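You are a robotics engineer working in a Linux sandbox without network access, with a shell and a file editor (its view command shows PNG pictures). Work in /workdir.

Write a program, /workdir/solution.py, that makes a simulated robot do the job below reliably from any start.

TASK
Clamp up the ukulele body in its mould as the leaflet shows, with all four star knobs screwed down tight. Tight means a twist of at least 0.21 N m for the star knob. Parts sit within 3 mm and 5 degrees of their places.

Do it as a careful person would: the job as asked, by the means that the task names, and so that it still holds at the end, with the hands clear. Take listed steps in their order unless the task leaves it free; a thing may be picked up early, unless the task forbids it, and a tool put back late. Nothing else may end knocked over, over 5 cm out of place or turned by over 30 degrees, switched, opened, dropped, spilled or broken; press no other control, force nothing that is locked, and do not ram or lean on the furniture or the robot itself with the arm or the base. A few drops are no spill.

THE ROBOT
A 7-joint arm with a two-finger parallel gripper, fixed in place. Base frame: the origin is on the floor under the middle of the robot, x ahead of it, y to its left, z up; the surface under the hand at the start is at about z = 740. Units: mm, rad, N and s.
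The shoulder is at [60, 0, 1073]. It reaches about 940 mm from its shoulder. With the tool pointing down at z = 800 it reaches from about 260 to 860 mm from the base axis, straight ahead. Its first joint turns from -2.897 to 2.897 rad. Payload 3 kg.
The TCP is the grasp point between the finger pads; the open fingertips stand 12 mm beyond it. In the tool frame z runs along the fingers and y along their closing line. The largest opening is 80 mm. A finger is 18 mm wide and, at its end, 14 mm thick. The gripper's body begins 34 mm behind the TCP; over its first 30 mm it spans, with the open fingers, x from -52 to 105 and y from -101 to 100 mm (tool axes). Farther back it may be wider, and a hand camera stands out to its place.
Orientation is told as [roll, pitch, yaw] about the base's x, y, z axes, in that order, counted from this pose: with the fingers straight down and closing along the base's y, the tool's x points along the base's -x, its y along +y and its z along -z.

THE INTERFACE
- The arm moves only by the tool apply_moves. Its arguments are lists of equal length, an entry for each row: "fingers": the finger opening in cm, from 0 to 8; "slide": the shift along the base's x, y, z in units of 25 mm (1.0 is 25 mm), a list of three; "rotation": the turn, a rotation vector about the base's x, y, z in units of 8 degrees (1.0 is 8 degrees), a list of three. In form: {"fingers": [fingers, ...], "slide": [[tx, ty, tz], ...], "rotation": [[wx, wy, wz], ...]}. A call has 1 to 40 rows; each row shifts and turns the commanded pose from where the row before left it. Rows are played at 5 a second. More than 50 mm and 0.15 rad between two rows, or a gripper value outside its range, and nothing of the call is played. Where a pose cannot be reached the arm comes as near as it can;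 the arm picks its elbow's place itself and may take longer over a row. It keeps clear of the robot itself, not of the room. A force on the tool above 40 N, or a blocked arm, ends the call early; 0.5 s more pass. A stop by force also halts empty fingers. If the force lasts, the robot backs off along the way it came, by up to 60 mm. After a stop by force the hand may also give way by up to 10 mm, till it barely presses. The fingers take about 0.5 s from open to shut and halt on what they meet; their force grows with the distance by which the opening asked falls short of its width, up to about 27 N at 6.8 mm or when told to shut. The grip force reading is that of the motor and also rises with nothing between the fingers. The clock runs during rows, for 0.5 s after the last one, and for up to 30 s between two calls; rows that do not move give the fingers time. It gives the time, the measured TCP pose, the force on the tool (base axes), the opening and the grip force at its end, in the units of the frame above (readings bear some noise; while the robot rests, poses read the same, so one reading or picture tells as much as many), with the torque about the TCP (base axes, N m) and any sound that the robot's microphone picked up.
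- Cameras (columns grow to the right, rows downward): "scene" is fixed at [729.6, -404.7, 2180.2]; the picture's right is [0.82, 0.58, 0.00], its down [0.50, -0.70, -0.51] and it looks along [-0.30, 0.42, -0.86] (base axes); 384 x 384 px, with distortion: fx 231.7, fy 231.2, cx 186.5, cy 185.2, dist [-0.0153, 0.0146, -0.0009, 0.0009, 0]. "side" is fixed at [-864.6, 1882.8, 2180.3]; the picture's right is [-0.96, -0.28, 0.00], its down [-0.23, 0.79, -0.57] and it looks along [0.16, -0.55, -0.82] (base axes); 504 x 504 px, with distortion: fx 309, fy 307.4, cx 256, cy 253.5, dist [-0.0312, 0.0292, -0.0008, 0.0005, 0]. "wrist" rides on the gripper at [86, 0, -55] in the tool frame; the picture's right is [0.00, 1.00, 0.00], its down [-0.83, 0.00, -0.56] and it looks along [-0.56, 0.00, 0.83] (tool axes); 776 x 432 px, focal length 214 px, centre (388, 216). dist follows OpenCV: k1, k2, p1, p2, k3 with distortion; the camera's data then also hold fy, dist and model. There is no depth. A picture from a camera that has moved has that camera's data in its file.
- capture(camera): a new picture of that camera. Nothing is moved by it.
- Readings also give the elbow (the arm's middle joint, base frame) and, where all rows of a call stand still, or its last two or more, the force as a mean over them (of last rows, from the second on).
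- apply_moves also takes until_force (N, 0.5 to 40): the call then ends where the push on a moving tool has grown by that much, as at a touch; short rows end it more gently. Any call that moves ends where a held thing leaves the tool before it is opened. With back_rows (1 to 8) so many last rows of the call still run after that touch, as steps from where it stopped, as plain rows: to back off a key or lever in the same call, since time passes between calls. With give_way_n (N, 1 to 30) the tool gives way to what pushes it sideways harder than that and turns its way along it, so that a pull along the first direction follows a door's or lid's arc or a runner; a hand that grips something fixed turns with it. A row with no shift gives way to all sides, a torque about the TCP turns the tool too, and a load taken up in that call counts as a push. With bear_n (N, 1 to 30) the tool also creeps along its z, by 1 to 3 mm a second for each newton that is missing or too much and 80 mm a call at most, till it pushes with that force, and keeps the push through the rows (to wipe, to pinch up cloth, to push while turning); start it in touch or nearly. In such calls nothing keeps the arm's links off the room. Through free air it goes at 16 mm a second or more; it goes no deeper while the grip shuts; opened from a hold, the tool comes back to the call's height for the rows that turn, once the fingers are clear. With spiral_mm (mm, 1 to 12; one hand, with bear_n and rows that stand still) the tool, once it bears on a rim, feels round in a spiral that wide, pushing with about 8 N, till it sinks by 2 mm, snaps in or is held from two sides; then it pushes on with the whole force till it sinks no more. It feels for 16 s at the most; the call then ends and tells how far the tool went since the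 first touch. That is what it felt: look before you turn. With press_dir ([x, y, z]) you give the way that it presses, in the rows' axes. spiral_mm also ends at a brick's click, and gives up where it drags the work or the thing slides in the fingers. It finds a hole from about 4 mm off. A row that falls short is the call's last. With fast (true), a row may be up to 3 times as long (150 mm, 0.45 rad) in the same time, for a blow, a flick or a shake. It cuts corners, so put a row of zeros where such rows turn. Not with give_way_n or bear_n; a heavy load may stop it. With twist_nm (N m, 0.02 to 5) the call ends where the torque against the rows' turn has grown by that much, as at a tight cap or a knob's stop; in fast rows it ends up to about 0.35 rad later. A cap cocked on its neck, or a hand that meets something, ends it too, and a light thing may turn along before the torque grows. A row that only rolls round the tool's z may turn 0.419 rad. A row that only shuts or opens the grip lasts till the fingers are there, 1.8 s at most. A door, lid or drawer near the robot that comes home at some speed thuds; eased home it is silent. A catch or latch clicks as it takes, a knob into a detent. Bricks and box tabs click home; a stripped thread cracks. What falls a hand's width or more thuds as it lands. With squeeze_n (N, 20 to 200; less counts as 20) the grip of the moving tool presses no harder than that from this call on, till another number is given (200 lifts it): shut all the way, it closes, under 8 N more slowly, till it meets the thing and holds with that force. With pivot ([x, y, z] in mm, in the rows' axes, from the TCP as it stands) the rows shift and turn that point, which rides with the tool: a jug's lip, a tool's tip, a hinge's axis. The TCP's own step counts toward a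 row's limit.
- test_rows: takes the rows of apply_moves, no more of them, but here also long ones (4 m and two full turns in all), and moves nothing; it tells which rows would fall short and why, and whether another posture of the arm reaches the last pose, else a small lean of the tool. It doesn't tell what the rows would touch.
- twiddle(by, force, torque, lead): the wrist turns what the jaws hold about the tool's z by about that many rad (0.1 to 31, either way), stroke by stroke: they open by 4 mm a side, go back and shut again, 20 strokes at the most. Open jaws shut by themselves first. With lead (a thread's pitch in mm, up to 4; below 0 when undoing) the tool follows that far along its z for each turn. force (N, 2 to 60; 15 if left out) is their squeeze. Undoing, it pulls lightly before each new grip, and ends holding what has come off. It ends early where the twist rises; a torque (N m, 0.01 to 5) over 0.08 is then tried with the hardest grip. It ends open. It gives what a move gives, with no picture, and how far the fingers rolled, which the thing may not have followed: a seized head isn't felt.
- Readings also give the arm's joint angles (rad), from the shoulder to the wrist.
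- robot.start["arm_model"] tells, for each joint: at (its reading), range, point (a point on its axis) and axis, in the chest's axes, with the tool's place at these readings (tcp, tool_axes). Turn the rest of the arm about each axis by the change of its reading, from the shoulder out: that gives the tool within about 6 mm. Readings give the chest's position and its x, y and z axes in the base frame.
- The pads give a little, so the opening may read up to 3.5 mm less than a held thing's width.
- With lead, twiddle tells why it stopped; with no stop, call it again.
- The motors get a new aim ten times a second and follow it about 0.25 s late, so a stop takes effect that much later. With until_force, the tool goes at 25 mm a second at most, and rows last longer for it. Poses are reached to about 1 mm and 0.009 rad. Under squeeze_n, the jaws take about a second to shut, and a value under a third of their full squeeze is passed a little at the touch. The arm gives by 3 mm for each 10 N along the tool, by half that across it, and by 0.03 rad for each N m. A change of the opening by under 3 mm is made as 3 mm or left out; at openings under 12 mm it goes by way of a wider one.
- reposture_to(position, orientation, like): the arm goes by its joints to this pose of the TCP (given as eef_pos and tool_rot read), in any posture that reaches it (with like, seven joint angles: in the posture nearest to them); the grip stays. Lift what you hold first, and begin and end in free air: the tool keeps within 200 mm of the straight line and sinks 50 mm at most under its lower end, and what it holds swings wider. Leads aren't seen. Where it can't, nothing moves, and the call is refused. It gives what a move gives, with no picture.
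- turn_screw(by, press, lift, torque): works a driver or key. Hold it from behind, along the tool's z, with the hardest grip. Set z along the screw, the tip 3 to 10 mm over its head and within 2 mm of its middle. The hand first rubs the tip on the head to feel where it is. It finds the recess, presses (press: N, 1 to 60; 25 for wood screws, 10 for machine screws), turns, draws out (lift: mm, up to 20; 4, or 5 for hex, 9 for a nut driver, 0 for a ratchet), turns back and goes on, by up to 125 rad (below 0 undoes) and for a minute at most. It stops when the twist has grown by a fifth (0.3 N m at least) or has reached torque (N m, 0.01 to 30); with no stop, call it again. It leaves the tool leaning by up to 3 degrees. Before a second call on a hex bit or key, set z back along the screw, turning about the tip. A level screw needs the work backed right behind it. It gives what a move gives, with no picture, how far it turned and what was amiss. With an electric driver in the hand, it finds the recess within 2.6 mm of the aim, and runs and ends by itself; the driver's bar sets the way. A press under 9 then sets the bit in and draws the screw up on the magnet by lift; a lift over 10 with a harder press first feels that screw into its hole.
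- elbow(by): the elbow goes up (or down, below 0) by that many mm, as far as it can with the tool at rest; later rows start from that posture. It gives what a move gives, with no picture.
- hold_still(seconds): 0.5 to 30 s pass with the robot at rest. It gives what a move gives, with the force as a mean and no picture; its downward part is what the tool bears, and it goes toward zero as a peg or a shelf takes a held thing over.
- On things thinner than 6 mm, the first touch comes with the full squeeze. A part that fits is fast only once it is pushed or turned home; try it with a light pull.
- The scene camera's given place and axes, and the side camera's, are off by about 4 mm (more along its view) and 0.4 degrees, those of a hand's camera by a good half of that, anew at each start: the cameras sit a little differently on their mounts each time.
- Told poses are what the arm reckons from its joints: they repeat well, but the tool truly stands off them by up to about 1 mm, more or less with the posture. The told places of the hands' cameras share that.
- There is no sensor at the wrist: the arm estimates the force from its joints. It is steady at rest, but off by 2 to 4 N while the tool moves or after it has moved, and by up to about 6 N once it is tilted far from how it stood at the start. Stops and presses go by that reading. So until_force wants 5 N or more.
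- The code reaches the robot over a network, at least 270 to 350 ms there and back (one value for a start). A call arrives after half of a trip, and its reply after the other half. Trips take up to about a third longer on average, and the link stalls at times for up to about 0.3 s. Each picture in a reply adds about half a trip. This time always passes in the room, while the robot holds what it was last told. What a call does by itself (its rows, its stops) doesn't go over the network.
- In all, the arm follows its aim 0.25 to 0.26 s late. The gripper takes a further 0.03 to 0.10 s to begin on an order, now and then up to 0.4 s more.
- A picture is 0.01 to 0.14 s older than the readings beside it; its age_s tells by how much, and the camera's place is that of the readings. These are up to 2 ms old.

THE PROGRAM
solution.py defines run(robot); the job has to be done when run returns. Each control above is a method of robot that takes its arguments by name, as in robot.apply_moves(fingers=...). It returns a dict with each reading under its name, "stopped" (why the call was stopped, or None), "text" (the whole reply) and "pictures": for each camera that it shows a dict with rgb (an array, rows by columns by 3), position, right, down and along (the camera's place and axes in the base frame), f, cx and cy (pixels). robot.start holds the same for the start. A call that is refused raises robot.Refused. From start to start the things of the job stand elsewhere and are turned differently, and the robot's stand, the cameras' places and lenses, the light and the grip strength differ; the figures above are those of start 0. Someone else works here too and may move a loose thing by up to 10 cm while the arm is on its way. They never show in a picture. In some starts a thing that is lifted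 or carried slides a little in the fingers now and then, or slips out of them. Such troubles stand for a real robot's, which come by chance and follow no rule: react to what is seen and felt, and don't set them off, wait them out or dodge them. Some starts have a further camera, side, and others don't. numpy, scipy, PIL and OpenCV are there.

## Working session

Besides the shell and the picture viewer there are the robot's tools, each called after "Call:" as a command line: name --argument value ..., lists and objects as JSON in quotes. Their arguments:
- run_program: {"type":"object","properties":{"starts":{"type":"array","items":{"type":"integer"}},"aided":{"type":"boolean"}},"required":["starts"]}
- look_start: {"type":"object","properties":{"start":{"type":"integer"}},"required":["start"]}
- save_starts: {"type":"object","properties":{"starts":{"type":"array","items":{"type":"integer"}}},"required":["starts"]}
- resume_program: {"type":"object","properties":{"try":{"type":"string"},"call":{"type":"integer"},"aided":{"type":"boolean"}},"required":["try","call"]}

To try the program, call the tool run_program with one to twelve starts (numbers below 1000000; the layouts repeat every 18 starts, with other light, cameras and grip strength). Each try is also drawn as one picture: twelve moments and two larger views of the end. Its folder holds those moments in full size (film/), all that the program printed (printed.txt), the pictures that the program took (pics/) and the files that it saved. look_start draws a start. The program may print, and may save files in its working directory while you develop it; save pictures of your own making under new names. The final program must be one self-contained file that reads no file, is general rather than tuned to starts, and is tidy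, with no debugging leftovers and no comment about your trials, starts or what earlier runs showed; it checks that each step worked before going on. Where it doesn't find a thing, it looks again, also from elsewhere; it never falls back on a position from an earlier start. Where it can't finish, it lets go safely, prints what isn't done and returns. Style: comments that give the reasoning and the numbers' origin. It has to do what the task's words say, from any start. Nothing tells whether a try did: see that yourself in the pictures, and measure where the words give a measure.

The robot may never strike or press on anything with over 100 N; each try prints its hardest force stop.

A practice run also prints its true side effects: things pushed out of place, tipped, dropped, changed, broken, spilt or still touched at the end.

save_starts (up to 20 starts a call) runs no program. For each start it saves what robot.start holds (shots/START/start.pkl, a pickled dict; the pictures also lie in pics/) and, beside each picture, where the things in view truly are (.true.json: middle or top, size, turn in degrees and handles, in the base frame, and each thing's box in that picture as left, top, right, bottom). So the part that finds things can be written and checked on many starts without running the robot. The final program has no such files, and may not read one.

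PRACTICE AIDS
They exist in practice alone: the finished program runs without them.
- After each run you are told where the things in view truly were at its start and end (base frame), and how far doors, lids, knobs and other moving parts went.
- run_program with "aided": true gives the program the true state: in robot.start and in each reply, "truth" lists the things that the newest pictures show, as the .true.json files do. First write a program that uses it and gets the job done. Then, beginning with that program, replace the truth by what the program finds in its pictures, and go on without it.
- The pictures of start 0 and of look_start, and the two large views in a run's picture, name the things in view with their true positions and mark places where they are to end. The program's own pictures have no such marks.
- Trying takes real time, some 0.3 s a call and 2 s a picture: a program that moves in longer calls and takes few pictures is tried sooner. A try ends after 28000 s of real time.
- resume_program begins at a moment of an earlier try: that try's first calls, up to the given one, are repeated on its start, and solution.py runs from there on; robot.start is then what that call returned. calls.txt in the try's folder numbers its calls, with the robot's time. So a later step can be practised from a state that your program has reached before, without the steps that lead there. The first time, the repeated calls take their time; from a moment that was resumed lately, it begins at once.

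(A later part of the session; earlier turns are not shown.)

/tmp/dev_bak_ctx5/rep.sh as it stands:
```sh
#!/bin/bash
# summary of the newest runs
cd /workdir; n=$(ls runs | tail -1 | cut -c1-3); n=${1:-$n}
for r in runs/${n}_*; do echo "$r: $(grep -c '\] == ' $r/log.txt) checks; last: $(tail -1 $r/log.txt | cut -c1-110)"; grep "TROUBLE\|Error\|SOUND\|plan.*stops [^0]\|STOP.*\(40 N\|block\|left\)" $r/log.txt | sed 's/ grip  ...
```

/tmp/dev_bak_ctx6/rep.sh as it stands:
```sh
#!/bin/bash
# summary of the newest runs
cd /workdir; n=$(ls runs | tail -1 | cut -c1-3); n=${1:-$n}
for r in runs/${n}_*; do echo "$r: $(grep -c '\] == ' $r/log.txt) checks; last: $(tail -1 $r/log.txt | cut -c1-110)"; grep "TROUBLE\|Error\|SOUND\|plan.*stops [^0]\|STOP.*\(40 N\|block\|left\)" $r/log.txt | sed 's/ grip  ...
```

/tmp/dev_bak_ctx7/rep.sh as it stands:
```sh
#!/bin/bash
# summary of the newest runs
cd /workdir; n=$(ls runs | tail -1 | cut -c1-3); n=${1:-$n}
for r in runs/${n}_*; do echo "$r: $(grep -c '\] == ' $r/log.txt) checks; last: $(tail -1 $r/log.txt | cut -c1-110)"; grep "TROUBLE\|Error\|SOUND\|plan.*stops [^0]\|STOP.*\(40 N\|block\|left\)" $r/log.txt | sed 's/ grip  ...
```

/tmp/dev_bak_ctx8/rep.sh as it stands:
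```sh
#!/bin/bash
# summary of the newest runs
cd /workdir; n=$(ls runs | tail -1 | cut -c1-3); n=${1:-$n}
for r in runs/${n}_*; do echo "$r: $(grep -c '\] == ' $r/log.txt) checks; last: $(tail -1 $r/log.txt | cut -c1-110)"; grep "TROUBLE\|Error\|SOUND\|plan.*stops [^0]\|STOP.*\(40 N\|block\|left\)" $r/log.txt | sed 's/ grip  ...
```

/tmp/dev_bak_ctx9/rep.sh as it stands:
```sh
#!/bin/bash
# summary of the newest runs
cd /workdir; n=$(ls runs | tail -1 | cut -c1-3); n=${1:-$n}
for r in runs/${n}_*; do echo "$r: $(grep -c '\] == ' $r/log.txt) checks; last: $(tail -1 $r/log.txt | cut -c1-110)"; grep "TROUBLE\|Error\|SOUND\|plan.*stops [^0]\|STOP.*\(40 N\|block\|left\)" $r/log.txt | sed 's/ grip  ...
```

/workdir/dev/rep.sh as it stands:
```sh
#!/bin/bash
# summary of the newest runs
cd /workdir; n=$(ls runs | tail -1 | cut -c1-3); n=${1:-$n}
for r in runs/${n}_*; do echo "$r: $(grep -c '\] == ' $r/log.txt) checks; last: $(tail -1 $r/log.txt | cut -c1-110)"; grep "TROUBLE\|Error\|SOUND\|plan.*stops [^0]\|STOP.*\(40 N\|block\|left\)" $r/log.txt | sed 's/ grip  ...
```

```bash
cd /workdir; dev/rep.sh 036 12
```

```text
runs/036_start58: 19 checks; last: [132 c844 1560s]   knob [  1.35  -2.06   0.29   0.23  -0.3  -97.42] 0.85
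[104 c599 1144s] plan star knob stops anyhow cost 8.53 tilt [39.85 39.85]
[107 c615 1161s] plan star knob stops 1 cost 6.45 tilt [17.13 36.  ]
runs/036_start59: 19 checks; last: [150 c982 1920s]   knob [ 1.03  0.34  0.3   0.49 -0.86 22.07] 0.84
[33 c126 677s] plan tail block stops 2 cost 10.55 tilt [0. 0.]
[36 c144 713s] plan tail block stops 1 cost 6.86 tilt [54. 36.]
[103 c547 1199s] plan star knob stops 1 cost 7.67 tilt [36.    0.87]
runs/036_start60: 19 checks; last: [135 c919 1701s]   knob [  2.04  -0.5    0.64  -0.51   0.24 119.07] 0.89
runs/036_start61: 19 checks; last: [143 c877 1908s]   knob [   1.55    0.12    0.51    0.83    0.18 -166.87] 0.88
[25 c83 516s] TROUBLE the bent side isn't where it was 12.8 [   8.79 -206.43  854.4 ] 84, 2.508, 0.035, 0.464, -0.942] | elbow: [179.2, 67.0
[32 c113 717s] plan neck block stops 2 cost 11.01 tilt [36. 36.]
[35 c130 739s] plan neck block stops 1 cost 5.88 tilt [54. 36.]
[42 c165 805s] plan tail block stops 2 cost 9.74 tilt [0. 0.]
[45 c181 839s] plan tail block stops 1 cost 6.46 tilt [54. 36.]
[76 c335 1003s] plan clamp bar stops anyhow cost 7.24 tilt [15. 15.]
[111 c539 1270s]    STOP apply_moves stopped in row 1: the force on the tool passed its limit at 40 N (the readings are from after the stop)
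runs/036_start62: 19 checks; last: [145 c1055 2102s]   knob [ -0.18  -1.58   0.14  -0.6   -0.3  120.72] 0.86
[62 c281 723s] plan clamp bar stops anyhow cost 6.76 tilt [15. 15.]
[87 c404 904s] plan star knob stops 3 cost 22.2 tilt [36. 36.]
[90 c422 942s] plan star knob stops 2 cost 14.67 tilt [53.95 36.  ]
[93 c440 962s] plan star knob stops 1 cost 7.85 tilt [45.    8.13]
[108 c604 1262s] plan star knob stops 1 cost 7.44 tilt [8.13 8.13]
[117 c687 1394s] plan star knob stops 1 cost 10.04 tilt [ 8.13 45.  ]
runs/036_start63: 16 checks; last: 
[34 c133 532s] plan waist spreader stops 2 cost 12.04 tilt [45. 45.]
[37 c149 553s] plan waist spreader stops 1 cost 5.42 tilt [45. 45.]
[98 c503 989s] plan star knob stops 2 cost 16.56 tilt [54. 36.]
[99 c506 994s] TROUBLE the star knob isn't where it was 39.7 [-158.94  538.17  785.7 ] , 1.077, -0.651, 1.674, -0.604] | elbow: [-76.0, 290.
[102 c515 1051s] plan star knob stops 3 cost 21.04 tilt [36. 36.]
[105 c534 1093s] plan star knob stops 2 cost 14.95 tilt [36. 54.]
[108 c550 1117s] plan star knob stops 1 cost 7.84 tilt [36.    0.87]
[109 c559 1130s] TROUBLE no clear way for the arm 29.4 [ -63.07 -275.1   804.3 ] 1]
[109 c562 1137s] TROUBLE no clear way for the arm 29.4 [ -63.21 -275.1   821.  ] 9]
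[109 c565 1143s] TROUBLE no clear way for the arm 29.4 [ -63.28 -275.45  838.6 ] 0]
[109 c568 1149s] TROUBLE no clear way for the arm 29.4 [ -62.64 -275.1   855.7 ] 0]
[109 c571 1153s] TROUBLE no clear way for the arm 29.4 [ -62.71 -275.45  872.8 ] 0]
runs/036_start66: 19 checks; last: [134 c1031 2014s]   knob [ -0.58  -0.85  -0.13  -0.21   0.04 157.82] 0.79
runs/036_start67: 4 checks; last: 
[39 c149 664s] plan waist spreader stops dragging cost -78.4 tilt [42. 42.]
[43 c167 729s] plan waist spreader stops dragging cost -77.4 tilt [42. 42.]
[47 c188 782s] plan waist spreader stops dragging cost -79.74 tilt [34. 34.]
[51 c208 843s] plan waist spreader stops dragging cost -79.39 tilt [34. 34.]
[55 c229 902s] plan waist spreader stops dragging cost -78.13 tilt [34. 34.]
[59 c250 955s] plan waist spreader stops dragging cost -79.3 tilt [34. 34.]
[63 c271 1017s] plan waist spreader stops dragging cost -77.62 tilt [34. 34.]
[67 c292 1071s] plan waist spreader stops dragging cost -74.95 tilt [34. 34.]
[71 c313 1123s] plan waist spreader stops dragging cost -69.65 tilt [34. 34.]
[75 c334 1180s] plan waist spreader stops dragging cost -69.78 tilt [34. 34.]
[79 c355 1230s] plan waist spreader stops dragging cost -69.57 tilt [34. 34.]
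[83 c375 1278s] plan waist spreader stops dragging cost -69.57 tilt [34. 34.]
runs/036_start68: 19 checks; last: [155 c962 1895s]   knob [ 1.09 -1.98  0.48 -0.5  -0.21 59.94] 0.91
[30 c114 603s] plan tail block stops 2 cost 12.24 tilt [36. 36.]
[33 c132 640s] plan tail block stops 1 cost 6.48 tilt [54. 36.]
[68 c310 838s] plan clamp bar stops anyhow cost 5.58 tilt [8. 8.]
[87 c400 933s]    STOP apply_moves stopped in row 10: the held thing left the tool; the commanded pose is now the measured one [619.1, 245.4
[87 c400 933s]    SOUND heard: thud
[87 c400 933s] TROUBLE a part slipped from the fingers 0.0 [ 90.88 176.27 890.2 ] 1.0, -0.0001, 0.0], [0.0001, 1.0, 0.0], [0.0, 0.0, 1.0]] |
[99 c461 1029s] TROUBLE the washer doesn't go in 19.4 [104.58 -74.7  859.1 ] 9]
runs/036_start71: 19 checks; last: [137 c860 1768s]   knob [   1.97   -1.26    0.36    0.59   -0.14 -162.14] 0.92
[72 c315 879s]    STOP apply_moves stopped in row 6: the held thing left the tool; the commanded pose is now the measured one [462.5, 425.0,
[72 c315 879s]    SOUND heard: thud
[72 c315 879s] TROUBLE a part slipped from the fingers 0.0 [-15.79 304.94 891.  ] axes: [[1.0, 0.0, 0.0], [0.0, 1.0, 0.0], [0.0, 0.0, 1.0]] 
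[100 c521 1183s] plan star knob stops 1 cost 10.61 tilt [17.94 18.87]
[111 c621 1356s] plan star knob stops 1 cost 10.0 tilt [35.93  0.87]
```

```bash
cd /workdir && awk '/== tail block/{f=1} f' runs/036_start67/log.txt | cut -c1-230 | head -90
```

```text
[39 c149 635s] == tail block 0.93 0.95 [ 0.12 -0.12  0.62  0.01  0.01 -0.09] [ 0.08 -0.96  1.91  0.53  0.09 -0.17]
[39 c149 664s] drag 78.4 [ 0.   70.    0.52] -83.92 -5.9 26 [-15.45  24.24  -1.23] [ 3.96 20.37] 42.0
[39 c149 664s] plan waist spreader stops dragging cost -78.4 grip [-15.45  24.24  -1.23] [-0.91  0.   -0.41] tilt [42. 42.]
[40 c152 670s]   refit waist spreader [-1.25  0.32 -0.26  0.08 -0.    0.13] 0.97
[40 c156 672s]   expected [ 266.4  -249.85  749.3 ] [-0.25  0.97  0.  ]
[40 c156 672s] hunt waist spreader 0 [ 266.4  -249.85  752.7 ]
[40 c156 674s]   hop [-0.32  1.08 -0.08  1.16 -0.68  0.27 -2.17] [-0.41  0.93  0.15  1.29 -0.02  0.64 -0.36] 10.14
[40 c158 675s]   hopped [ 0.02 -0.   -0.02  0.    0.02 -0.   -0.01] [ 0.03  0.51  0.1  -0.16 -0.01 -0.04]
[43 c167 681s]   review short brace [-0.09  0.14  0.08 -0.11 -0.76 -0.03] 0.91
[43 c167 700s] guesses [('wais', 0.96), ('wais', 0.6), ('wais', 0.6), ('wais', 0.6), ('wais', 0.57), ('wais', 0.53), ('wais', 0.49), ('wais', 0.47)]
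[43 c167 700s] found waist spreader 0.96 at [ 266.5 -320.   749.3] up [0. 1. 0.] x [0.28 0.96 0.  ]
[43 c167 728s] drag 77.4 [ 0.   70.    0.52] -84.6 -7.58 26 [-15.47  24.24  -1.23] [ 3.99 20.38] 42.0
[43 c167 729s] plan waist spreader stops dragging cost -77.4 grip [-15.47  24.24  -1.23] [-0.92 -0.   -0.4 ] tilt [42. 42.]
[43 c167 729s]   hop [-0.26  1.17 -0.    0.76 -0.01  1.12  0.11] [-0.25  1.04 -0.17  1.22 -0.54  0.23 -2.24] 5.55
[43 c169 734s]   hopped [-0.01 -0.    0.02 -0.   -0.04  0.01  0.02] [-0.38  0.29  0.16  0.07  0.09 -0.11]
[44 c172 735s]   refit waist spreader [-1.37  0.55 -0.34  0.08 -0.    0.77] 0.97
[44 c174 736s]    STOP apply_moves stopped in row 7: the force on the tool changed by as much as was asked; the commanded pose now lies on the row's line, as far along as the tool got [888.3, -314.5, 773.8] [1.0, 0.4, 0.2]
[44 c174 736s]   touch [ 0.79 -0.14  0.62  0.06 -0.1   0.19]
[44 c175 739s]   dragged [-1.3 -2.3  4.1] [-1.98 -1.36  0.26 -0.23 -0.37  0.61] [-0.53  1.4   0.39  0.92 -0.6   0.16 -3.02]
[44 c177 739s]   expected [ 266.5  -250.01  749.3 ] [-0.23  0.97  0.  ]
[44 c177 739s] hunt waist spreader 0 [ 266.5  -250.01  752.7 ]
[44 c177 741s]   hop [-0.6   1.08  0.36  1.3  -0.64  0.1  -2.9 ] [-0.44  1.    0.15  1.15  0.1   0.77 -0.77] 26.35
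[44 c179 743s]   hopped [ 0.   -0.01 -0.    0.01  0.   -0.01  0.  ] [-0.1   0.59  0.4  -0.18 -0.31 -0.01]
[47 c188 748s]   review short brace [0.02 0.04 0.19 0.03 0.05 0.05] 0.88
[47 c188 756s] guesses [('wais', 0.96), ('wais', 0.61), ('wais', 0.56), ('wais', 0.55), ('wais', 0.46), ('wais', 0.43), ('wais', 0.43), ('wais', 0.37)]
[47 c188 756s] found waist spreader 0.96 at [ 269.9 -288.5  749.3] up [0. 1. 0.] x [0.17 0.99 0.  ]
[47 c188 782s] drag 79.74 [ 0.   20.    0.52] -72.29 2.06 26 [-0.35 24.28  0.66] [ 1.35 10.31] 34.0
[47 c188 782s] plan waist spreader stops dragging cost -79.74 grip [-0.35 24.28  0.66] [-0.88 -0.   -0.47] tilt [34. 34.]
[47 c188 782s]   hop [-0.19  1.19 -0.13  0.72  0.1   1.14  0.3 ] [-0.27  1.04 -0.04  1.15 -0.43  0.42 -2.41] 7.88
[47 c190 788s]   hopped [-0.01  0.    0.01 -0.   -0.01  0.01  0.01] [-0.02  0.29 -0.2   0.12  0.15 -0.12]
[48 c193 790s]   refit waist spreader [-1.42 -0.09 -0.12  0.05  0.    0.21] 0.97
[48 c197 792s]   expected [ 269.88 -268.45  749.3 ] [-0.34  0.94  0.  ]
[48 c197 792s] hunt waist spreader 0 [ 269.88 -268.45  752.7 ]
[48 c197 793s]   hop [-0.29  1.08 -0.01  1.11 -0.45  0.43 -2.42] [-0.36  0.94  0.1   1.27 -0.13  0.63  0.07] 5.59
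[48 c199 794s]   hopped [ 0.01 -0.   -0.01  0.    0.01 -0.   -0.  ] [ 0.09  0.47  0.5  -0.29 -0.03  0.07]
[51 c208 799s]   review short brace [-0.21 -0.17 -0.27 -0.03  0.05 -0.04] 0.93
[51 c208 808s] guesses [('wais', 0.95), ('wais', 0.59), ('wais', 0.45), ('wais', 0.43), ('wais', 0.34), ('wais', 0.26), ('wais', 0.19), ('wais', 0.16)]
[51 c208 808s] found waist spreader 0.95 at [ 269.5 -288.6  749.3] up [0. 1. 0.] x [0.17 0.99 0.  ]
[51 c208 843s] drag 79.39 [ 0.   10.    0.52] -71.29 1.71 26 [ 7.64 24.28  0.66] [ 2.54 12.5 ] 34.0
[51 c208 843s] plan waist spreader stops dragging cost -79.39 grip [ 7.64 24.28  0.66] [-0.88  0.   -0.47] tilt [34. 34.]
[51 c208 844s]   hop [ 0.01  1.16 -0.32  0.92 -0.08  0.89  1.14] [-0.25  1.08 -0.06  1.14 -0.44  0.41 -2.39] 4.66
[51 c210 850s]   hopped [-0.02  0.    0.03 -0.   -0.05  0.    0.03] [ 0.55 -0.06 -0.12 -0.12 -0.31 -0.15]
[52 c213 852s]   refit waist spreader [-0.91  0.17 -0.23  0.02 -0.01 -0.14] 0.98
[52 c215 853s]    STOP apply_moves stopped in row 7: the force on the tool changed by as much as was asked; the commanded pose now lies on the row's line, as far along as the tool got [899.1, -261.6, 773.9] [0.4, -0.3, 0.2]
[52 c215 853s]   touch [ 0.85 -0.28  0.55  0.1   0.16 -0.07]
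[52 c216 856s]   dragged [-0.3 -1.5  5.2] [ 0.63 -0.79  0.12 -0.07 -0.49 -0.19] [-0.5   1.41  0.39  0.82 -0.44  0.38 -3.19]
[52 c218 857s]   expected [ 269.49 -278.6   749.3 ] [-0.35  0.94  0.  ]
[52 c218 857s] hunt waist spreader 0 [ 269.49 -278.6   752.7 ]
[52 c218 858s]   hop [-0.58  1.09  0.39  1.2  -0.47  0.33 -3.1 ] [-0.42  0.98  0.12  1.21  0.01  0.68 -0.37] 8.81
[52 c220 859s]   hopped [ 0.01 -0.   -0.02 -0.    0.02  0.   -0.02] [0.26 0.19 0.3  0.11 0.   0.14]
[55 c229 868s]   review short brace [ 0.25  0.57  0.5   0.13 -0.46  0.04] 0.86
[55 c229 880s] guesses [('wais', 0.91), ('wais', 0.56), ('wais', 0.51), ('wais', 0.51), ('wais', 0.48), ('wais', 0.46), ('wais', 0.42), ('wais', 0.39)]
[55 c229 880s] found waist spreader 0.91 at [ 269.2 -287.7  749.3] up [0. 1. 0.] x [0.16 0.99 0.  ]
[55 c229 902s] drag 78.13 [ 0.   10.    0.52] -70.61 2.4 13 [ 7.64 24.28  0.66] [ 3.06 13.01] 34.0
[55 c229 902s] plan waist spreader stops dragging cost -78.13 grip [ 7.64 24.28  0.66] [-0.88  0.   -0.48] tilt [34. 34.]
[55 c229 903s]   hop [ 0.05  1.03 -0.39  1.22  0.08  0.64  0.74] [-0.25  1.07 -0.06  1.15 -0.44  0.4  -2.38] 7.16
[55 c231 909s]   hopped [-0.01 -0.    0.01  0.   -0.01 -0.    0.  ] [-0.16  0.07  0.28  0.09 -0.19 -0.02]
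[56 c234 910s]   refit waist spreader [-0.83 -0.01 -0.22  0.   -0.01 -0.07] 0.98
[56 c236 911s]    STOP apply_moves stopped in row 7: the force on the tool changed by as much as was asked; the commanded pose now lies on the row's line, as far along as the tool got [898.8, -260.9, 774.0] [0.3, -0.6, -0.6]
[56 c236 911s]   touch [ 0.76 -0.3   0.64  0.01  0.02  0.04]
[56 c237 914s]   dragged [-0.2 -1.6  4.2] [ 0.61 -1.27  0.22 -0.18 -0.59 -0.08] [-0.49  1.41  0.38  0.83 -0.41  0.37 -3.2 ]
[56 c239 915s]   expected [ 269.23 -277.71  749.3 ] [-0.35  0.94  0.  ]
[56 c239 915s] hunt waist spreader 0 [ 269.23 -277.71  752.7 ]
[56 c239 915s]   hop [-0.58  1.09  0.38  1.22 -0.44  0.32 -3.12] [-0.46  1.05  0.14  1.06  0.1   0.81 -0.76] 13.04
[56 c241 917s]   hopped [ 0.01  0.   -0.02 -0.01  0.02  0.01 -0.01] [ 0.69  0.09  0.   -0.14  0.08  0.03]
[59 c250 922s]   review short brace [-0.25 -0.31 -0.24 -0.    0.14 -0.04] 0.93
[59 c250 930s] guesses [('wais', 0.95), ('wais', 0.55), ('wais', 0.53), ('wais', 0.52), ('wais', 0.46), ('wais', 0.45), ('wais', 0.44), ('wais', 0.41)]
[59 c250 930s] found waist spreader 0.95 at [ 268.9 -287.3  749.3] up [0. 1. 0.] x [0.17 0.99 0.  ]
[59 c250 954s] drag 79.3 [ 0.   10.    0.52] -70.79 2.13 26 [ 7.65 24.28  0.66] [ 3.4  13.36] 34.0
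[59 c250 955s] plan waist spreader stops dragging cost -79.3 grip [ 7.65 24.28  0.66] [-0.88 -0.   -0.47] tilt [34. 34.]
[59 c250 955s]   hop [-0.02  0.95 -0.31  1.36  0.18  0.49  0.3 ] [-0.25  1.07 -0.06  1.15 -0.44  0.4  -2.38] 5.29
[59 c252 962s]   hopped [-0.02 -0.    0.02  0.   -0.04 -0.    0.02] [-0.11 -0.05 -0.4  -0.05 -0.22  0.12]
[60 c255 964s]   refit waist spreader [-0.95 -0.01 -0.13  0.02 -0.    0.45] 0.98
[60 c257 965s]    STOP apply_moves stopped in row 7: the force on the tool changed by as much as was asked; the commanded pose now lies on the row's line, as far along as the tool got [898.6, -260.3, 774.0] [0.0, 0.6, -1.1]
[60 c257 965s]   touch [ 0.98 -0.13  0.55  0.04 -0.08  0.08]
[60 c258 968s]   dragged [ 1.4 -1.6  3. ] [ 1.15 -0.51  0.32  0.08 -0.1   0.43] [-0.5   1.41  0.4   0.81 -0.43  0.39 -3.21]
[60 c260 969s]   expected [ 268.95 -277.29  749.3 ] [-0.35  0.94  0.  ]
[60 c260 969s] hunt waist spreader 0 [ 268.95 -277.29  752.7 ]
[60 c260 969s]   hop [-0.59  1.09  0.4   1.21 -0.46  0.34 -3.12] [-0.37  0.95  0.1   1.26 -0.13  0.64  0.06] 7.82
[60 c262 971s]   hopped [ 0.01 -0.   -0.01  0.    0.02 -0.   -0.01] [-0.27 -0.44  0.1   0.07 -0.14 -0.16]
[63 c271 977s]   review short brace [ 0.21  0.02 -0.06 -0.07  0.04  0.  ] 0.95
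[63 c271 990s] guesses [('wais', 0.94), ('wais', 0.63), ('wais', 0.6), ('wais', 0.53), ('wais', 0.53), ('wais', 0.51), ('wais', 0.51), ('wais', 0.5)]
[63 c271 990s] found waist spreader 0.94 at [ 268.3 -286.7  749.3] up [0. 1. 0.] x [0.16 0.99 0.  ]
[63 c271 1017s] drag 77.62 [0.   0.   0.52] -68.74 2.76 13 [23.64 24.28  0.66] [ 5.92 20.95] 34.0
[63 c271 1017s] plan waist spreader stops dragging cost -77.62 grip [23.64 24.28  0.66] [-0.88  0.   -0.48] tilt [34. 34.]
[63 c271 1018s]   hop [ 0.01  1.17 -0.35  0.9  -0.05  0.9   1.12] [-0.22  1.06 -0.06  1.16 -0.46  0.4  -2.35] 5.47
[63 c273 1025s]   hopped [-0.02  0.    0.03 -0.01 -0.05  0.01  0.02] [ 0.47 -0.27 -0.1  -0.14  0.13 -0.04]
[64 c276 1026s]   refit waist spreader [-0.93  0.12 -0.34 -0.08  0.01 -0.15] 0.98
[64 c278 1027s]    STOP apply_moves stopped in row 7: the force on the tool changed by as much as was asked; the commanded pose now lies on the row's line, as far along as the tool got [900.3, -243.4, 773.8] [1.6, 0.4, 0.9]
[64 c278 1027s]   touch [ 0.81  0.18  0.59 -0.08 -0.21  0.18]
```

```bash
cd /workdir && awk '/== star knob/{f=1} f' runs/036_start63/log.txt | cut -c1-260 | head -90
```

```text
[95 c442 871s] == star knob 0.88 0.88 [-0.42 -0.11 -0.12  0.    0.01  0.11] [-0.69 -0.34  0.04  0.01  0.39  0.29]
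[95 c442 871s]   hop [ 0.74  0.27  0.1   2.38 -0.5   0.08  0.53] [ 0.79  0.36  0.11  2.06 -0.06  0.72 -2.99] 15.06
[95 c444 873s]   hopped [-0.07  0.    0.07 -0.   -0.03  0.    0.02] [-0.07 -0.07  0.2   0.16  0.    0.08]
[95 c448 879s]     stroke None [ 0.11 -0.04  0.25] [0.1 1.4 1.5] 25.8 [-0.4   2.05 -0.08]
[95 c452 887s]     stroke None [ 0.02 -0.05 -0.05] [1.4 1.  1.9] 25.8 [-0.41  2.05 -0.08]
[95 c456 897s]     stroke None [ 0.07 -0.07 -0.09] [0.9 2.7 1. ] 25.8 [-0.41  2.05 -0.09]
[95 c460 905s]     stroke None [ 0.    0.27 -0.09] [-1.5 -0.8  3.1] 25.8 [-0.4   2.06 -0.08]
[95 c464 913s]     stroke None [ 0.17 -0.12 -0.01] [1.3 1.  2.7] 25.8 [-0.4   2.05 -0.08]
[95 c468 921s]     stroke None [-0.06 -0.12 -0.06] [1.1 2.5 1.2] 25.8 [-0.38  2.05 -0.07]
[96 c473 924s]   knob [ 0.85  1.14  3.27  0.08 -0.01 -0.4 ] 0.85
[96 c477 932s]     stroke None [0.15 0.02 0.08] [-4.3 -4.7  2.4] 25.8 [-0.4   2.05 -0.07]
[96 c481 941s]     stroke None [ 0.14 -0.06  0.01] [-3.6 -4.7  3.2] 25.8 [-0.4   2.05 -0.08]
[96 c485 950s]     stroke None [ 0.29  0.17 -0.03] [-2.  -4.9 -0.1] 25.8 [-0.39  2.05 -0.07]
[97 c490 954s]   knob [ 1.27  1.1   2.32  0.06 -0.12 -1.71] 0.84
[97 c494 961s]     stroke None [-0.2   0.17 -0.15] [ 0.  -0.4  3.7] 25.8 [-0.39  2.06 -0.04]
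[97 c498 968s]     stroke None [-0.07 -0.08  0.02] [-0.4 -0.3 -1.8] 25.8 [-0.02  2.06 -1.95]
[98 c503 971s]   knob [ 1.36  1.05  1.46 -0.04 -0.08 -2.33] 0.85
[98 c503 989s] plan star knob stops 2 cost 16.56 grip [ 0.    4.68 -7.26] [1. 0. 0.] tilt [54. 36.]
[99 c506 994s]   refit star knob [ 0.2   0.08  0.01 -0.    0.    0.01] 0.0
[99 c506 994s] TROUBLE the star knob isn't where it was 39.7 [-158.94  538.17  785.7 ] , 1.077, -0.651, 1.674, -0.604] | elbow: [-76.0, 290.9, 1131.0] | chest position: [0.1, 0.0, 1073.2] | chest axes: [[1.0, 0.0, 0.0], [0.0, 1.0, 0.0], [0.0, 0.0, 1.0]]
[99 c506 994s] hunt star knob 0 [-138.75  497.85  752.7 ]
[102 c515 1001s]   review star knob [-0.16 -0.35  0.44  0.06 -0.06  0.47] 0.91
[102 c515 1001s]   review star knob [ 0.02  0.01 -0.01  0.04 -0.02  0.31] 0.92
[102 c515 1010s] guesses [('star', 0.87), ('star', 0.67), ('star', 0.64), ('star', 0.61), ('star', 0.56), ('star', 0.56), ('star', 0.4), ('star', 0.34)]
[102 c515 1010s] found star knob 0.87 at [-93.1 563.9 749.5] up [-0.  0. -1.] x [-0.69  0.72 -0.  ]
[102 c515 1051s] plan star knob stops 3 cost 21.04 grip [ 0.   -1.76 -7.93] [-1. -0. -0.] tilt [36. 36.]
[102 c515 1051s]   hop [1.72 0.52 0.03 1.84 0.12 0.95 0.5 ] [ 2.13  0.59 -0.41  2.13 -0.32 -0.15 -2.51] 35.86
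[102 c517 1056s]   REFUSED  67, in call
           ~~~~~~~~~~~~^^
Refused: it found no way there; nothing moved

[103 c520 1060s]   refit star knob [ 0.07 -0.23  2.37 -0.01 -0.04  0.12] 0.91
[103 c523 1061s]   gripped 29.1 [-0.2 -1.9 -0.4] [-0.18 -0.03 -0.2  -0.07 -0.15 -0.03]
[104 c528 1069s]   held [ 0.7   0.2  -0.03] [ 0.8  -0.95 -0.08] 0.88 29.1
[104 c530 1071s]    STOP apply_moves stopped in row 3: the force on the tool changed by as much as was asked; the commanded pose now lies on the row's line, as far along as the tool got [553.1, 111.3, 773.0] [-2.0, -0.3, 0.8]
[104 c530 1071s]   set down stopped in row 3:  [-2.  -0.3  0.8] [ 0.75  0.7   3.02  0.31  0.28 -0.24]
[105 c534 1073s]   refit star knob [ 0.68  0.25  2.74  0.06  0.04 -1.32] 0.86
[105 c534 1093s] plan star knob stops 2 cost 14.95 grip [ 0.    4.01 -7.93] [-1. -0. -0.] tilt [36. 54.]
[106 c537 1100s]   refit star knob [ 0.16  0.11  0.52  0.05 -0.05  0.43] 0.9
[106 c540 1102s]   gripped 29.1 [-0.1 -1.5  0.4] [-0.23  0.04 -0.04 -0.19 -0.07  0.18]
[107 c544 1107s]   held [ 0.42  0.06 -0.85] [ 0.04 -0.05  0.23] 0.88 29.1
[107 c546 1109s]   set down None [-2.6  0.9  4.1] [-0.17 -0.13  1.07  0.23  0.1  -0.01]
[108 c550 1112s]   refit star knob [-0.05 -0.04  0.37 -0.03 -0.14 -0.34] 0.9
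[108 c550 1117s] plan star knob stops 1 cost 7.84 grip [0.   6.93 5.51] [1. 0. 0.] tilt [36.    0.87]
[109 c553 1121s]   refit star knob [-0.28  0.02  1.01 -0.01 -0.03  0.23] 0.91
[109 c556 1123s]   gripped 29.4 [-0.2 -0.8 -0.2] [ 0.19 -0.24  0.22 -0.38  0.21 -0.15]
[109 c557 1126s]   hop [ 0.86  0.5  -0.63  2.27 -2.37  0.1  -0.16] [ 0.12  0.38  0.09  2.38 -0.1   0.36  0.03] 25.95
[109 c559 1127s]   REFUSED  67, in call
           ~~~~~~~~~~~~^^
Refused: it found no way there; nothing moved

[109 c559 1130s] TROUBLE no clear way for the arm 29.4 [ -63.07 -275.1   804.3 ] 1] | joints allow a turn about the tool's z of: [2.618, -4.014] | chest position: [0.1, 0.0, 1073.2] | chest axes: [[1.0, 0.0, 0.0], [0.0, 1.0, 0.0], [0.0, 0.0, 1.0]]
[109 c560 1133s]   hop [ 0.95  0.48 -0.73  2.29 -2.3   0.06 -0.23] [ 0.11  0.33  0.1   2.39 -0.08  0.4   0.02] 28.17
[109 c562 1134s]   REFUSED  67, in call
           ~~~~~~~~~~~~^^
Refused: it found no way there; nothing moved

[109 c562 1137s] TROUBLE no clear way for the arm 29.4 [ -63.21 -275.1   821.  ] 9] | joints allow a turn about the tool's z of: [2.793, -4.014] | chest position: [0.1, 0.0, 1073.2] | chest axes: [[1.0, 0.0, 0.0], [0.0, 1.0, 0.0], [0.0, 0.0, 1.0]]
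[109 c563 1139s]   hop [ 1.03  0.45 -0.83  2.31 -2.24  0.02 -0.3 ] [ 0.1   0.29  0.11  2.4  -0.07  0.44  0.02] 30.52
[109 c565 1141s]   REFUSED  67, in call
           ~~~~~~~~~~~~^^
Refused: it found no way there; nothing moved

[109 c565 1143s] TROUBLE no clear way for the arm 29.4 [ -63.28 -275.45  838.6 ] 0] | joints allow a turn about the tool's z of: [2.793, -4.014] | chest position: [0.1, 0.0, 1073.2] | chest axes: [[1.0, 0.0, 0.0], [0.0, 1.0, 0.0], [0.0, 0.0, 1.0]]
[109 c566 1145s]   hop [ 1.13  0.44 -0.95  2.32 -2.18 -0.02 -0.37] [ 0.1   0.25  0.12  2.4  -0.06  0.48  0.01] 34.37
[109 c568 1147s]   REFUSED  67, in call
           ~~~~~~~~~~~~^^
Refused: it found no way there; nothing moved

[109 c568 1149s] TROUBLE no clear way for the arm 29.4 [ -62.64 -275.1   855.7 ] 0] | joints allow a turn about the tool's z of: [2.793, -4.014] | chest position: [0.1, 0.0, 1073.2] | chest axes: [[1.0, 0.0, 0.0], [0.0, 1.0, 0.0], [0.0, 0.0, 1.0]]
[109 c569 1151s]   hop [ 1.25  0.46 -1.09  2.33 -2.12 -0.08 -0.41] [ 0.09  0.2   0.13  2.4  -0.05  0.52 -0.  ] 40.2
[109 c571 1152s]   REFUSED  67, in call
           ~~~~~~~~~~~~^^
```

```bash
cd /workdir && grep -l "dragging" runs/0[23]*/log.txt | tail; for r in $(grep -l "dragging" runs/03[0-5]*/log.txt); do echo $r; grep " drag \|touch\|dragged\|found waist\|plan waist" $r | cut -c1-200; done; grep "dragged\|found waist\| drag " runs/036_start67/log.txt | cut -c1-170 | tail -36
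```

```text
runs/030_start13/log.txt
runs/031_start13/log.txt
runs/035_start49/log.txt
runs/036_start67/log.txt
runs/030_start13/log.txt
[0 c139 103s] drag 78.63 [ 0.   70.    0.52] -84.08 -5.83 26 [-15.45  24.24  -1.22] [ 3.57 19.98] 42.0
[0 c139 103s] plan waist spreader stops dragging cost -78.63 grip [-15.45  24.24  -1.22] [-0.91  0.   -0.41] tilt [42. 42.]
[1 c144 108s]   touch [ 0.08 -0.57  1.03 -0.03  0.15  0.09]
[1 c146 110s]   dragged [0.2 1.2 5.9] [ 1.38 -1.04  0.46  0.37  0.4  -0.05] [-0.52  1.42  0.39  0.88 -0.57  0.2  -3.04]
[4 c159 124s] found waist spreader 0.92 at [ 276.  -251.3  749.3] up [ 0.  1. -0.] x [-0.07  1.    0.  ]
[4 c159 127s] plan waist spreader stops anyhow cost 9.94 grip [26.38 18.94 -6.08] [-0.06 -0.35 -0.93] tilt [22. 22.]
[8 c178 148s] found waist spreader 0.88 at [ 289.4 -251.   749.3] up [ 0.  1. -0.] x [-0.13  0.99  0.  ]
[8 c178 151s] plan waist spreader stops anyhow cost 13.54 grip [15.56 19.3  -9.72] [-0.35 -0.38 -0.86] tilt [30. 30.]
[12 c197 171s] found waist spreader 0.89 at [ 304.5 -247.5  749.3] up [ 0.  1. -0.] x [-0.38  0.93  0.  ]
[12 c197 175s] plan waist spreader stops anyhow cost 12.51 grip [42.48 18.25 -6.01] [-0.31 -0.32 -0.9 ] tilt [30. 30.]
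[16 c215 196s] found waist spreader 0.89 at [ 305.6 -247.6  749.3] up [ 0.  1. -0.] x [-0.38  0.92  0.  ]
[16 c215 198s] plan waist spreader stops anyhow cost 12.52 grip [42.5  18.25 -6.  ] [-0.31 -0.32 -0.9 ] tilt [30. 30.]
[20 c236 222s] found waist spreader 0.87 at [ 332.6 -244.5  749.3] up [0. 1. 0.] x [-0.66  0.75  0.  ]
runs/031_start13/log.txt
[0 c139 14s] drag 78.63 [ 0.   70.    0.52] -84.08 -5.83 26 [-15.45  24.24  -1.22] [ 3.57 19.98] 42.0
[0 c139 14s] plan waist spreader stops dragging cost -78.63 grip [-15.45  24.24  -1.22] [-0.91  0.   -0.41] tilt [42. 42.]
[1 c144 19s]   touch [ 1.54 -0.5   0.91  0.04 -0.23  0.05]
[1 c146 22s]   dragged [-1.9 -1.1  4.3] [-2.12 -1.04  0.26 -0.11 -0.15 -0.05] [-0.52  1.4   0.37  0.92 -0.59  0.16 -3.01]
[4 c159 36s] found waist spreader 0.92 at [ 270.2 -254.2  749.3] up [ 0.  1. -0.] x [-0.05  1.    0.  ]
[4 c159 38s] plan waist spreader stops anyhow cost 12.17 grip [-19.36  15.91  -3.95] [-0.39 -0.25 -0.89] tilt [32.31 32.31]
[10 c188 64s] found waist spreader 0.93 at [ -71.8 -277.8  762. ] up [0. 1. 0.] x [-0.4   0.92  0.  ]
[10 c188 66s] plan waist spreader stops 2 cost 11.03 grip [  2.12 -11.42   0.  ] [0. 0. 1.] tilt [45. 45.]
[16 c215 94s] found waist spreader 0.81 at [ -81.1 -271.4  800.5] up [ 1. -0. -0.] x [ 0. -0.  1.]
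[16 c215 95s] plan waist spreader stops 1 cost 5.38 grip [-1.76  0.    8.43] [0. 1. 0.] tilt [54. 36.]
[19 c231 109s] plan waist spreader stops 0 cost 1.73 grip [ 0.  0. 12.] [-0. -1. -0.] tilt [0. 0.]
runs/035_start49/log.txt
[12 c36 238s] found waist spreader 0.97 at [ 266.3 -320.   749.3] up [-0.  1.  0.] x [ 0.27  0.96 -0.  ]
[38 c149 690s] drag 78.11 [ 0.   70.    0.52] -84.14 -6.41 26 [-15.46  24.27  -1.17] [ 3.31 19.66] 42.0
[38 c149 690s] plan waist spreader stops dragging cost -78.11 grip [-15.46  24.27  -1.17] [-0.91  0.   -0.41] tilt [42. 42.]
[39 c154 698s]   touch [ 0.44 -0.35  0.94 -0.24 -0.17 -0.01]
[39 c156 701s]   dragged [ 0.3 -4.4  5.6] [ 0.98 -1.59  1.03 -0.05 -0.28  0.31] [-0.49  1.4   0.33  0.9  -0.45  0.16 -3.11]
[42 c169 728s] found waist spreader 0.99 at [ 271.4 -254.2  749.3] up [-0.  1.  0.] x [-0.03  1.   -0.  ]
[42 c169 740s] plan waist spreader stops anyhow cost 11.61 grip [ 4.44 15.9  -4.18] [-0.43 -0.25 -0.87] tilt [32.31 32.31]
[48 c196 784s] found waist spreader 0.92 at [ -82. -277.  762.] up [-0.  1. -0.] x [-0.4   0.92 -0.  ]
[48 c196 789s] plan waist spreader stops 2 cost 11.02 grip [ 2.12 11.42  0.  ] [-0. -0. -1.] tilt [45. 45.]
[51 c212 811s] plan waist spreader stops 1 cost 5.38 grip [-2.12  0.    8.12] [-0. -1. -0.] tilt [45. 45.]
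[54 c228 827s] plan waist spreader stops 0 cost 1.75 grip [ 0.  0. 12.] [0. 1. 0.] tilt [0. 0.]
[64 c279 1030s]   dragged [ 1.2 -0.1  4.4] [-1.54  0.77  0.12 -0.15 -0.42 -0.29] [-0.52  1.35  0.38  0.95 -0.49  0.32 -3.12]
[67 c292 1046s] found waist spreader 0.96 at [ 267.3 -286.8  749.3] up [0. 1. 0.] x [0.15 0.99 0.  ]
[67 c292 1071s] drag 74.95 [  0.   -10.     0.52] -67.56 2.27 13 [31.64 24.28  0.66] [ 7.56 23.8 ] 34.0
[68 c300 1085s]   dragged [1.1 2.1 4.9] [-0.43  1.68  0.02 -0.14 -0.36  0.08] [-0.53  1.33  0.38  0.97 -0.49  0.31 -3.13]
[71 c313 1102s] found waist spreader 0.95 at [ 265.8 -287.4  749.3] up [0. 1. 0.] x [0.15 0.99 0.  ]
[71 c313 1123s] drag 69.65 [ 0.   40.    0.44] -65.91 -0.08 26 [-16.31  24.28   0.69] [ 4.9  11.53] 34.0
[72 c321 1135s]   dragged [-0.4 -2.6  5.2] [ 0.59 -0.87  0.22 -0.08  0.15 -0.15] [-0.46  1.41  0.33  0.8  -0.35  0.39 -3.21]
[75 c334 1155s] found waist spreader 0.96 at [ 267.8 -278.8  749.3] up [0. 1. 0.] x [0.12 0.99 0.  ]
[75 c334 1180s] drag 69.78 [ 0.   30.    0.44] -62.93 2.03 26 [-8.32 24.28  0.68] [ 6.59 13.21] 34.0
[76 c342 1191s]   dragged [ 0.  -2.9  3.4] [-1.58 -1.19  0.12  0.    0.02 -0.2 ] [-0.47  1.39  0.35  0.85 -0.38  0.37 -3.2 ]
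[79 c355 1206s] found waist spreader 0.97 at [ 268.8 -273.   749.3] up [0. 1. 0.] x [0.11 0.99 0.  ]
[79 c355 1230s] drag 69.57 [ 0.   20.    0.44] -61.76 1.99 26 [-0.32 24.28  0.68] [ 8.58 15.45] 34.0
[83 c375 1256s] found waist spreader 0.95 at [ 268.3 -272.7  749.3] up [0. 1. 0.] x [0.1 1.  0. ]
[83 c375 1278s] drag 69.57 [ 0.   10.    0.44] -60.03 2.72 26 [ 7.67 24.28  0.67] [10.46 17.8 ] 34.0
[84 c383 1290s]   dragged [ 2.  -1.1  2.9] [ 0.16 -2.54  0.32  0.02  0.19  0.04] [-0.48  1.37  0.36  0.88 -0.4   0.36 -3.2 ]
[87 c396 1304s] found waist spreader 0.97 at [ 267.9 -272.4  749.3] up [0. 1. 0.] x [0.09 1.   0.  ]
[87 c396 1326s] drag 69.3 [0.   0.   0.44] -59.01 2.47 26 [23.66 24.28  0.67] [13.45 24.67] 34.0
[88 c404 1339s]   dragged [ 3.  -1.2  4.3] [-1.11  1.65  0.62 -0.37  0.07  0.34] [-0.49  1.32  0.34  0.99 -0.43  0.3  -3.15]
[91 c417 1354s] found waist spreader 0.95 at [ 266.4 -272.4  749.3] up [0. 1. 0.] x [0.07 1.   0.  ]
[91 c417 1381s] drag 60.67 [  0.   -30.     0.44] -55.4 1.5 13 [15.59 24.28  0.63] [12.03 13.7 ] 34.0
[92 c425 1395s]   dragged [ 2.5 -0.3  2. ] [ 1.09  1.12  0.22 -0.11 -0.07 -0.22] [-0.5   1.4   0.34  0.83 -0.44  0.37 -3.1 ]
[95 c438 1409s] found waist spreader 0.95 at [ 265.  -279.9  749.3] up [0. 1. 0.] x [0.05 1.   0.  ]
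[95 c438 1439s] drag 60.0 [ 0.   40.    0.35] -52.75 2.99 26 [-16.31  24.28   0.68] [ 7.59 14.14] 34.0
[96 c446 1453s]   dragged [ 1.7 -3.1  4.5] [ 0.14 -3.5   0.22  0.09 -0.05 -0.47] [-0.44  1.38  0.3   0.84 -0.3   0.36 -3.22]
[99 c459 1468s] found waist spreader 0.95 at [ 266.6 -267.7  749.3] up [0. 1. 0.] x [-0.01  1.    0.  ]
[99 c459 1511s] drag 49.17 [  0.   -30.     0.35] -43.42 1.33 13 [ 7.55 24.28  0.6 ] [12.37 10.37] 34.0
[100 c467 1524s]   dragged [1.8 0.8 4.5] [-0.06 -0.75  0.22 -0.03 -0.44  0.14] [-0.46  1.41  0.27  0.79 -0.42  0.38 -3.  ]
[103 c480 1540s] found waist spreader 0.93 at [ 263.7 -282.6  749.3] up [0. 1. 0.] x [-0.04  1.    0.  ]
[103 c480 1579s] drag 46.46 [ 0.   20.    0.26] -36.87 2.9 26 [-0.32 24.28  0.68] [12.55 17.69] 34.0
[107 c500 1608s] found waist spreader 0.96 at [ 263.  -282.7  749.3] up [0. 1. 0.] x [-0.03  1.    0.  ]
[107 c500 1647s] drag 46.65 [ 0.   20.    0.26] -37.66 2.3 26 [-0.31 24.28  0.68] [13.12 18.27] 34.0
[111 c520 1674s] found waist spreader 0.95 at [ 263.6 -282.9  749.3] up [0. 1. 0.] x [-0.04  1.    0.  ]
[111 c520 1714s] drag 46.55 [ 0.   20.    0.26] -37.47 2.39 26 [-0.31 24.28  0.68] [12.57 17.73] 34.0
[115 c540 1738s] found waist spreader 0.95 at [ 263.7 -282.7  749.3] up [0. 1. 0.] x [-0.03  1.    0.  ]
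[115 c540 1776s] drag 46.97 [ 0.   30.    0.26] -39.29 1.99 26 [-16.31  24.28   0.69] [ 7.36 11.88] 34.0
[116 c548 1788s]   dragged [ 0.  -1.2  3.2] [-0.36 -2.47  0.22 -0.04 -0.32  0.07] [-0.45  1.4   0.3   0.82 -0.27  0.37 -3.27]
```

```bash
cd /workdir && grep -c "  hop " runs/03[3-6]*/log.txt | awk -F: '{s+=$2} END {print s" hops"}'; grep -B1 "REFUSED" runs/0[23]*/log.txt | grep " hop " | cut -c1-200; sed -n '/c515/,$p' runs/036_start63/calls.txt | head -0; sed -n '515,520p;556,566p' runs/036_start63/calls.txt | cut -c1-330
```

```text
111 hops
runs/036_start63/log.txt-[102 c515 1051s]   hop [1.72 0.52 0.03 1.84 0.12 0.95 0.5 ] [ 2.13  0.59 -0.41  2.13 -0.32 -0.15 -2.51] 35.86
runs/036_start63/log.txt-[109 c557 1126s]   hop [ 0.86  0.5  -0.63  2.27 -2.37  0.1  -0.16] [ 0.12  0.38  0.09  2.38 -0.1   0.36  0.03] 25.95
runs/036_start63/log.txt-[109 c560 1133s]   hop [ 0.95  0.48 -0.73  2.29 -2.3   0.06 -0.23] [ 0.11  0.33  0.1   2.39 -0.08  0.4   0.02] 28.17
runs/036_start63/log.txt-[109 c563 1139s]   hop [ 1.03  0.45 -0.83  2.31 -2.24  0.02 -0.3 ] [ 0.1   0.29  0.11  2.4  -0.07  0.44  0.02] 30.52
runs/036_start63/log.txt-[109 c566 1145s]   hop [ 1.13  0.44 -0.95  2.32 -2.18 -0.02 -0.37] [ 0.1   0.25  0.12  2.4  -0.06  0.48  0.01] 34.37
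runs/036_start63/log.txt-[109 c569 1151s]   hop [ 1.25  0.46 -1.09  2.33 -2.12 -0.08 -0.41] [ 0.09  0.2   0.13  2.4  -0.05  0.52 -0.  ] 40.2
runs/036_start63/log.txt-[109 c572 1155s]   hop [ 1.37  0.49 -1.23  2.33 -2.1  -0.15 -0.42] [ 0.09  0.16  0.13  2.4  -0.04  0.56 -0.01] 48.88
runs/036_start63/log.txt-[109 c575 1160s]   hop [ 1.46  0.54 -1.34  2.32 -2.09 -0.22 -0.41] [ 0.09  0.12  0.14  2.4  -0.03  0.61 -0.02] 59.79
515 1043.3 s capture
516 1075.1 s apply_moves
517 1083.4 s apply_moves
518 1084.7 s hold_still
519 1085.1 s capture
520 1086.9 s apply_moves
556 1179.5 s apply_moves
557 1181.9 s apply_moves
558 1186.4 s apply_moves
559 1188.8 s apply_moves
560 1192.6 s apply_moves
561 1194.9 s apply_moves
562 1198.8 s apply_moves
563 1201.1 s apply_moves
564 1205.0 s apply_moves
565 1207.2 s apply_moves
566 1210.8 s apply_moves
```

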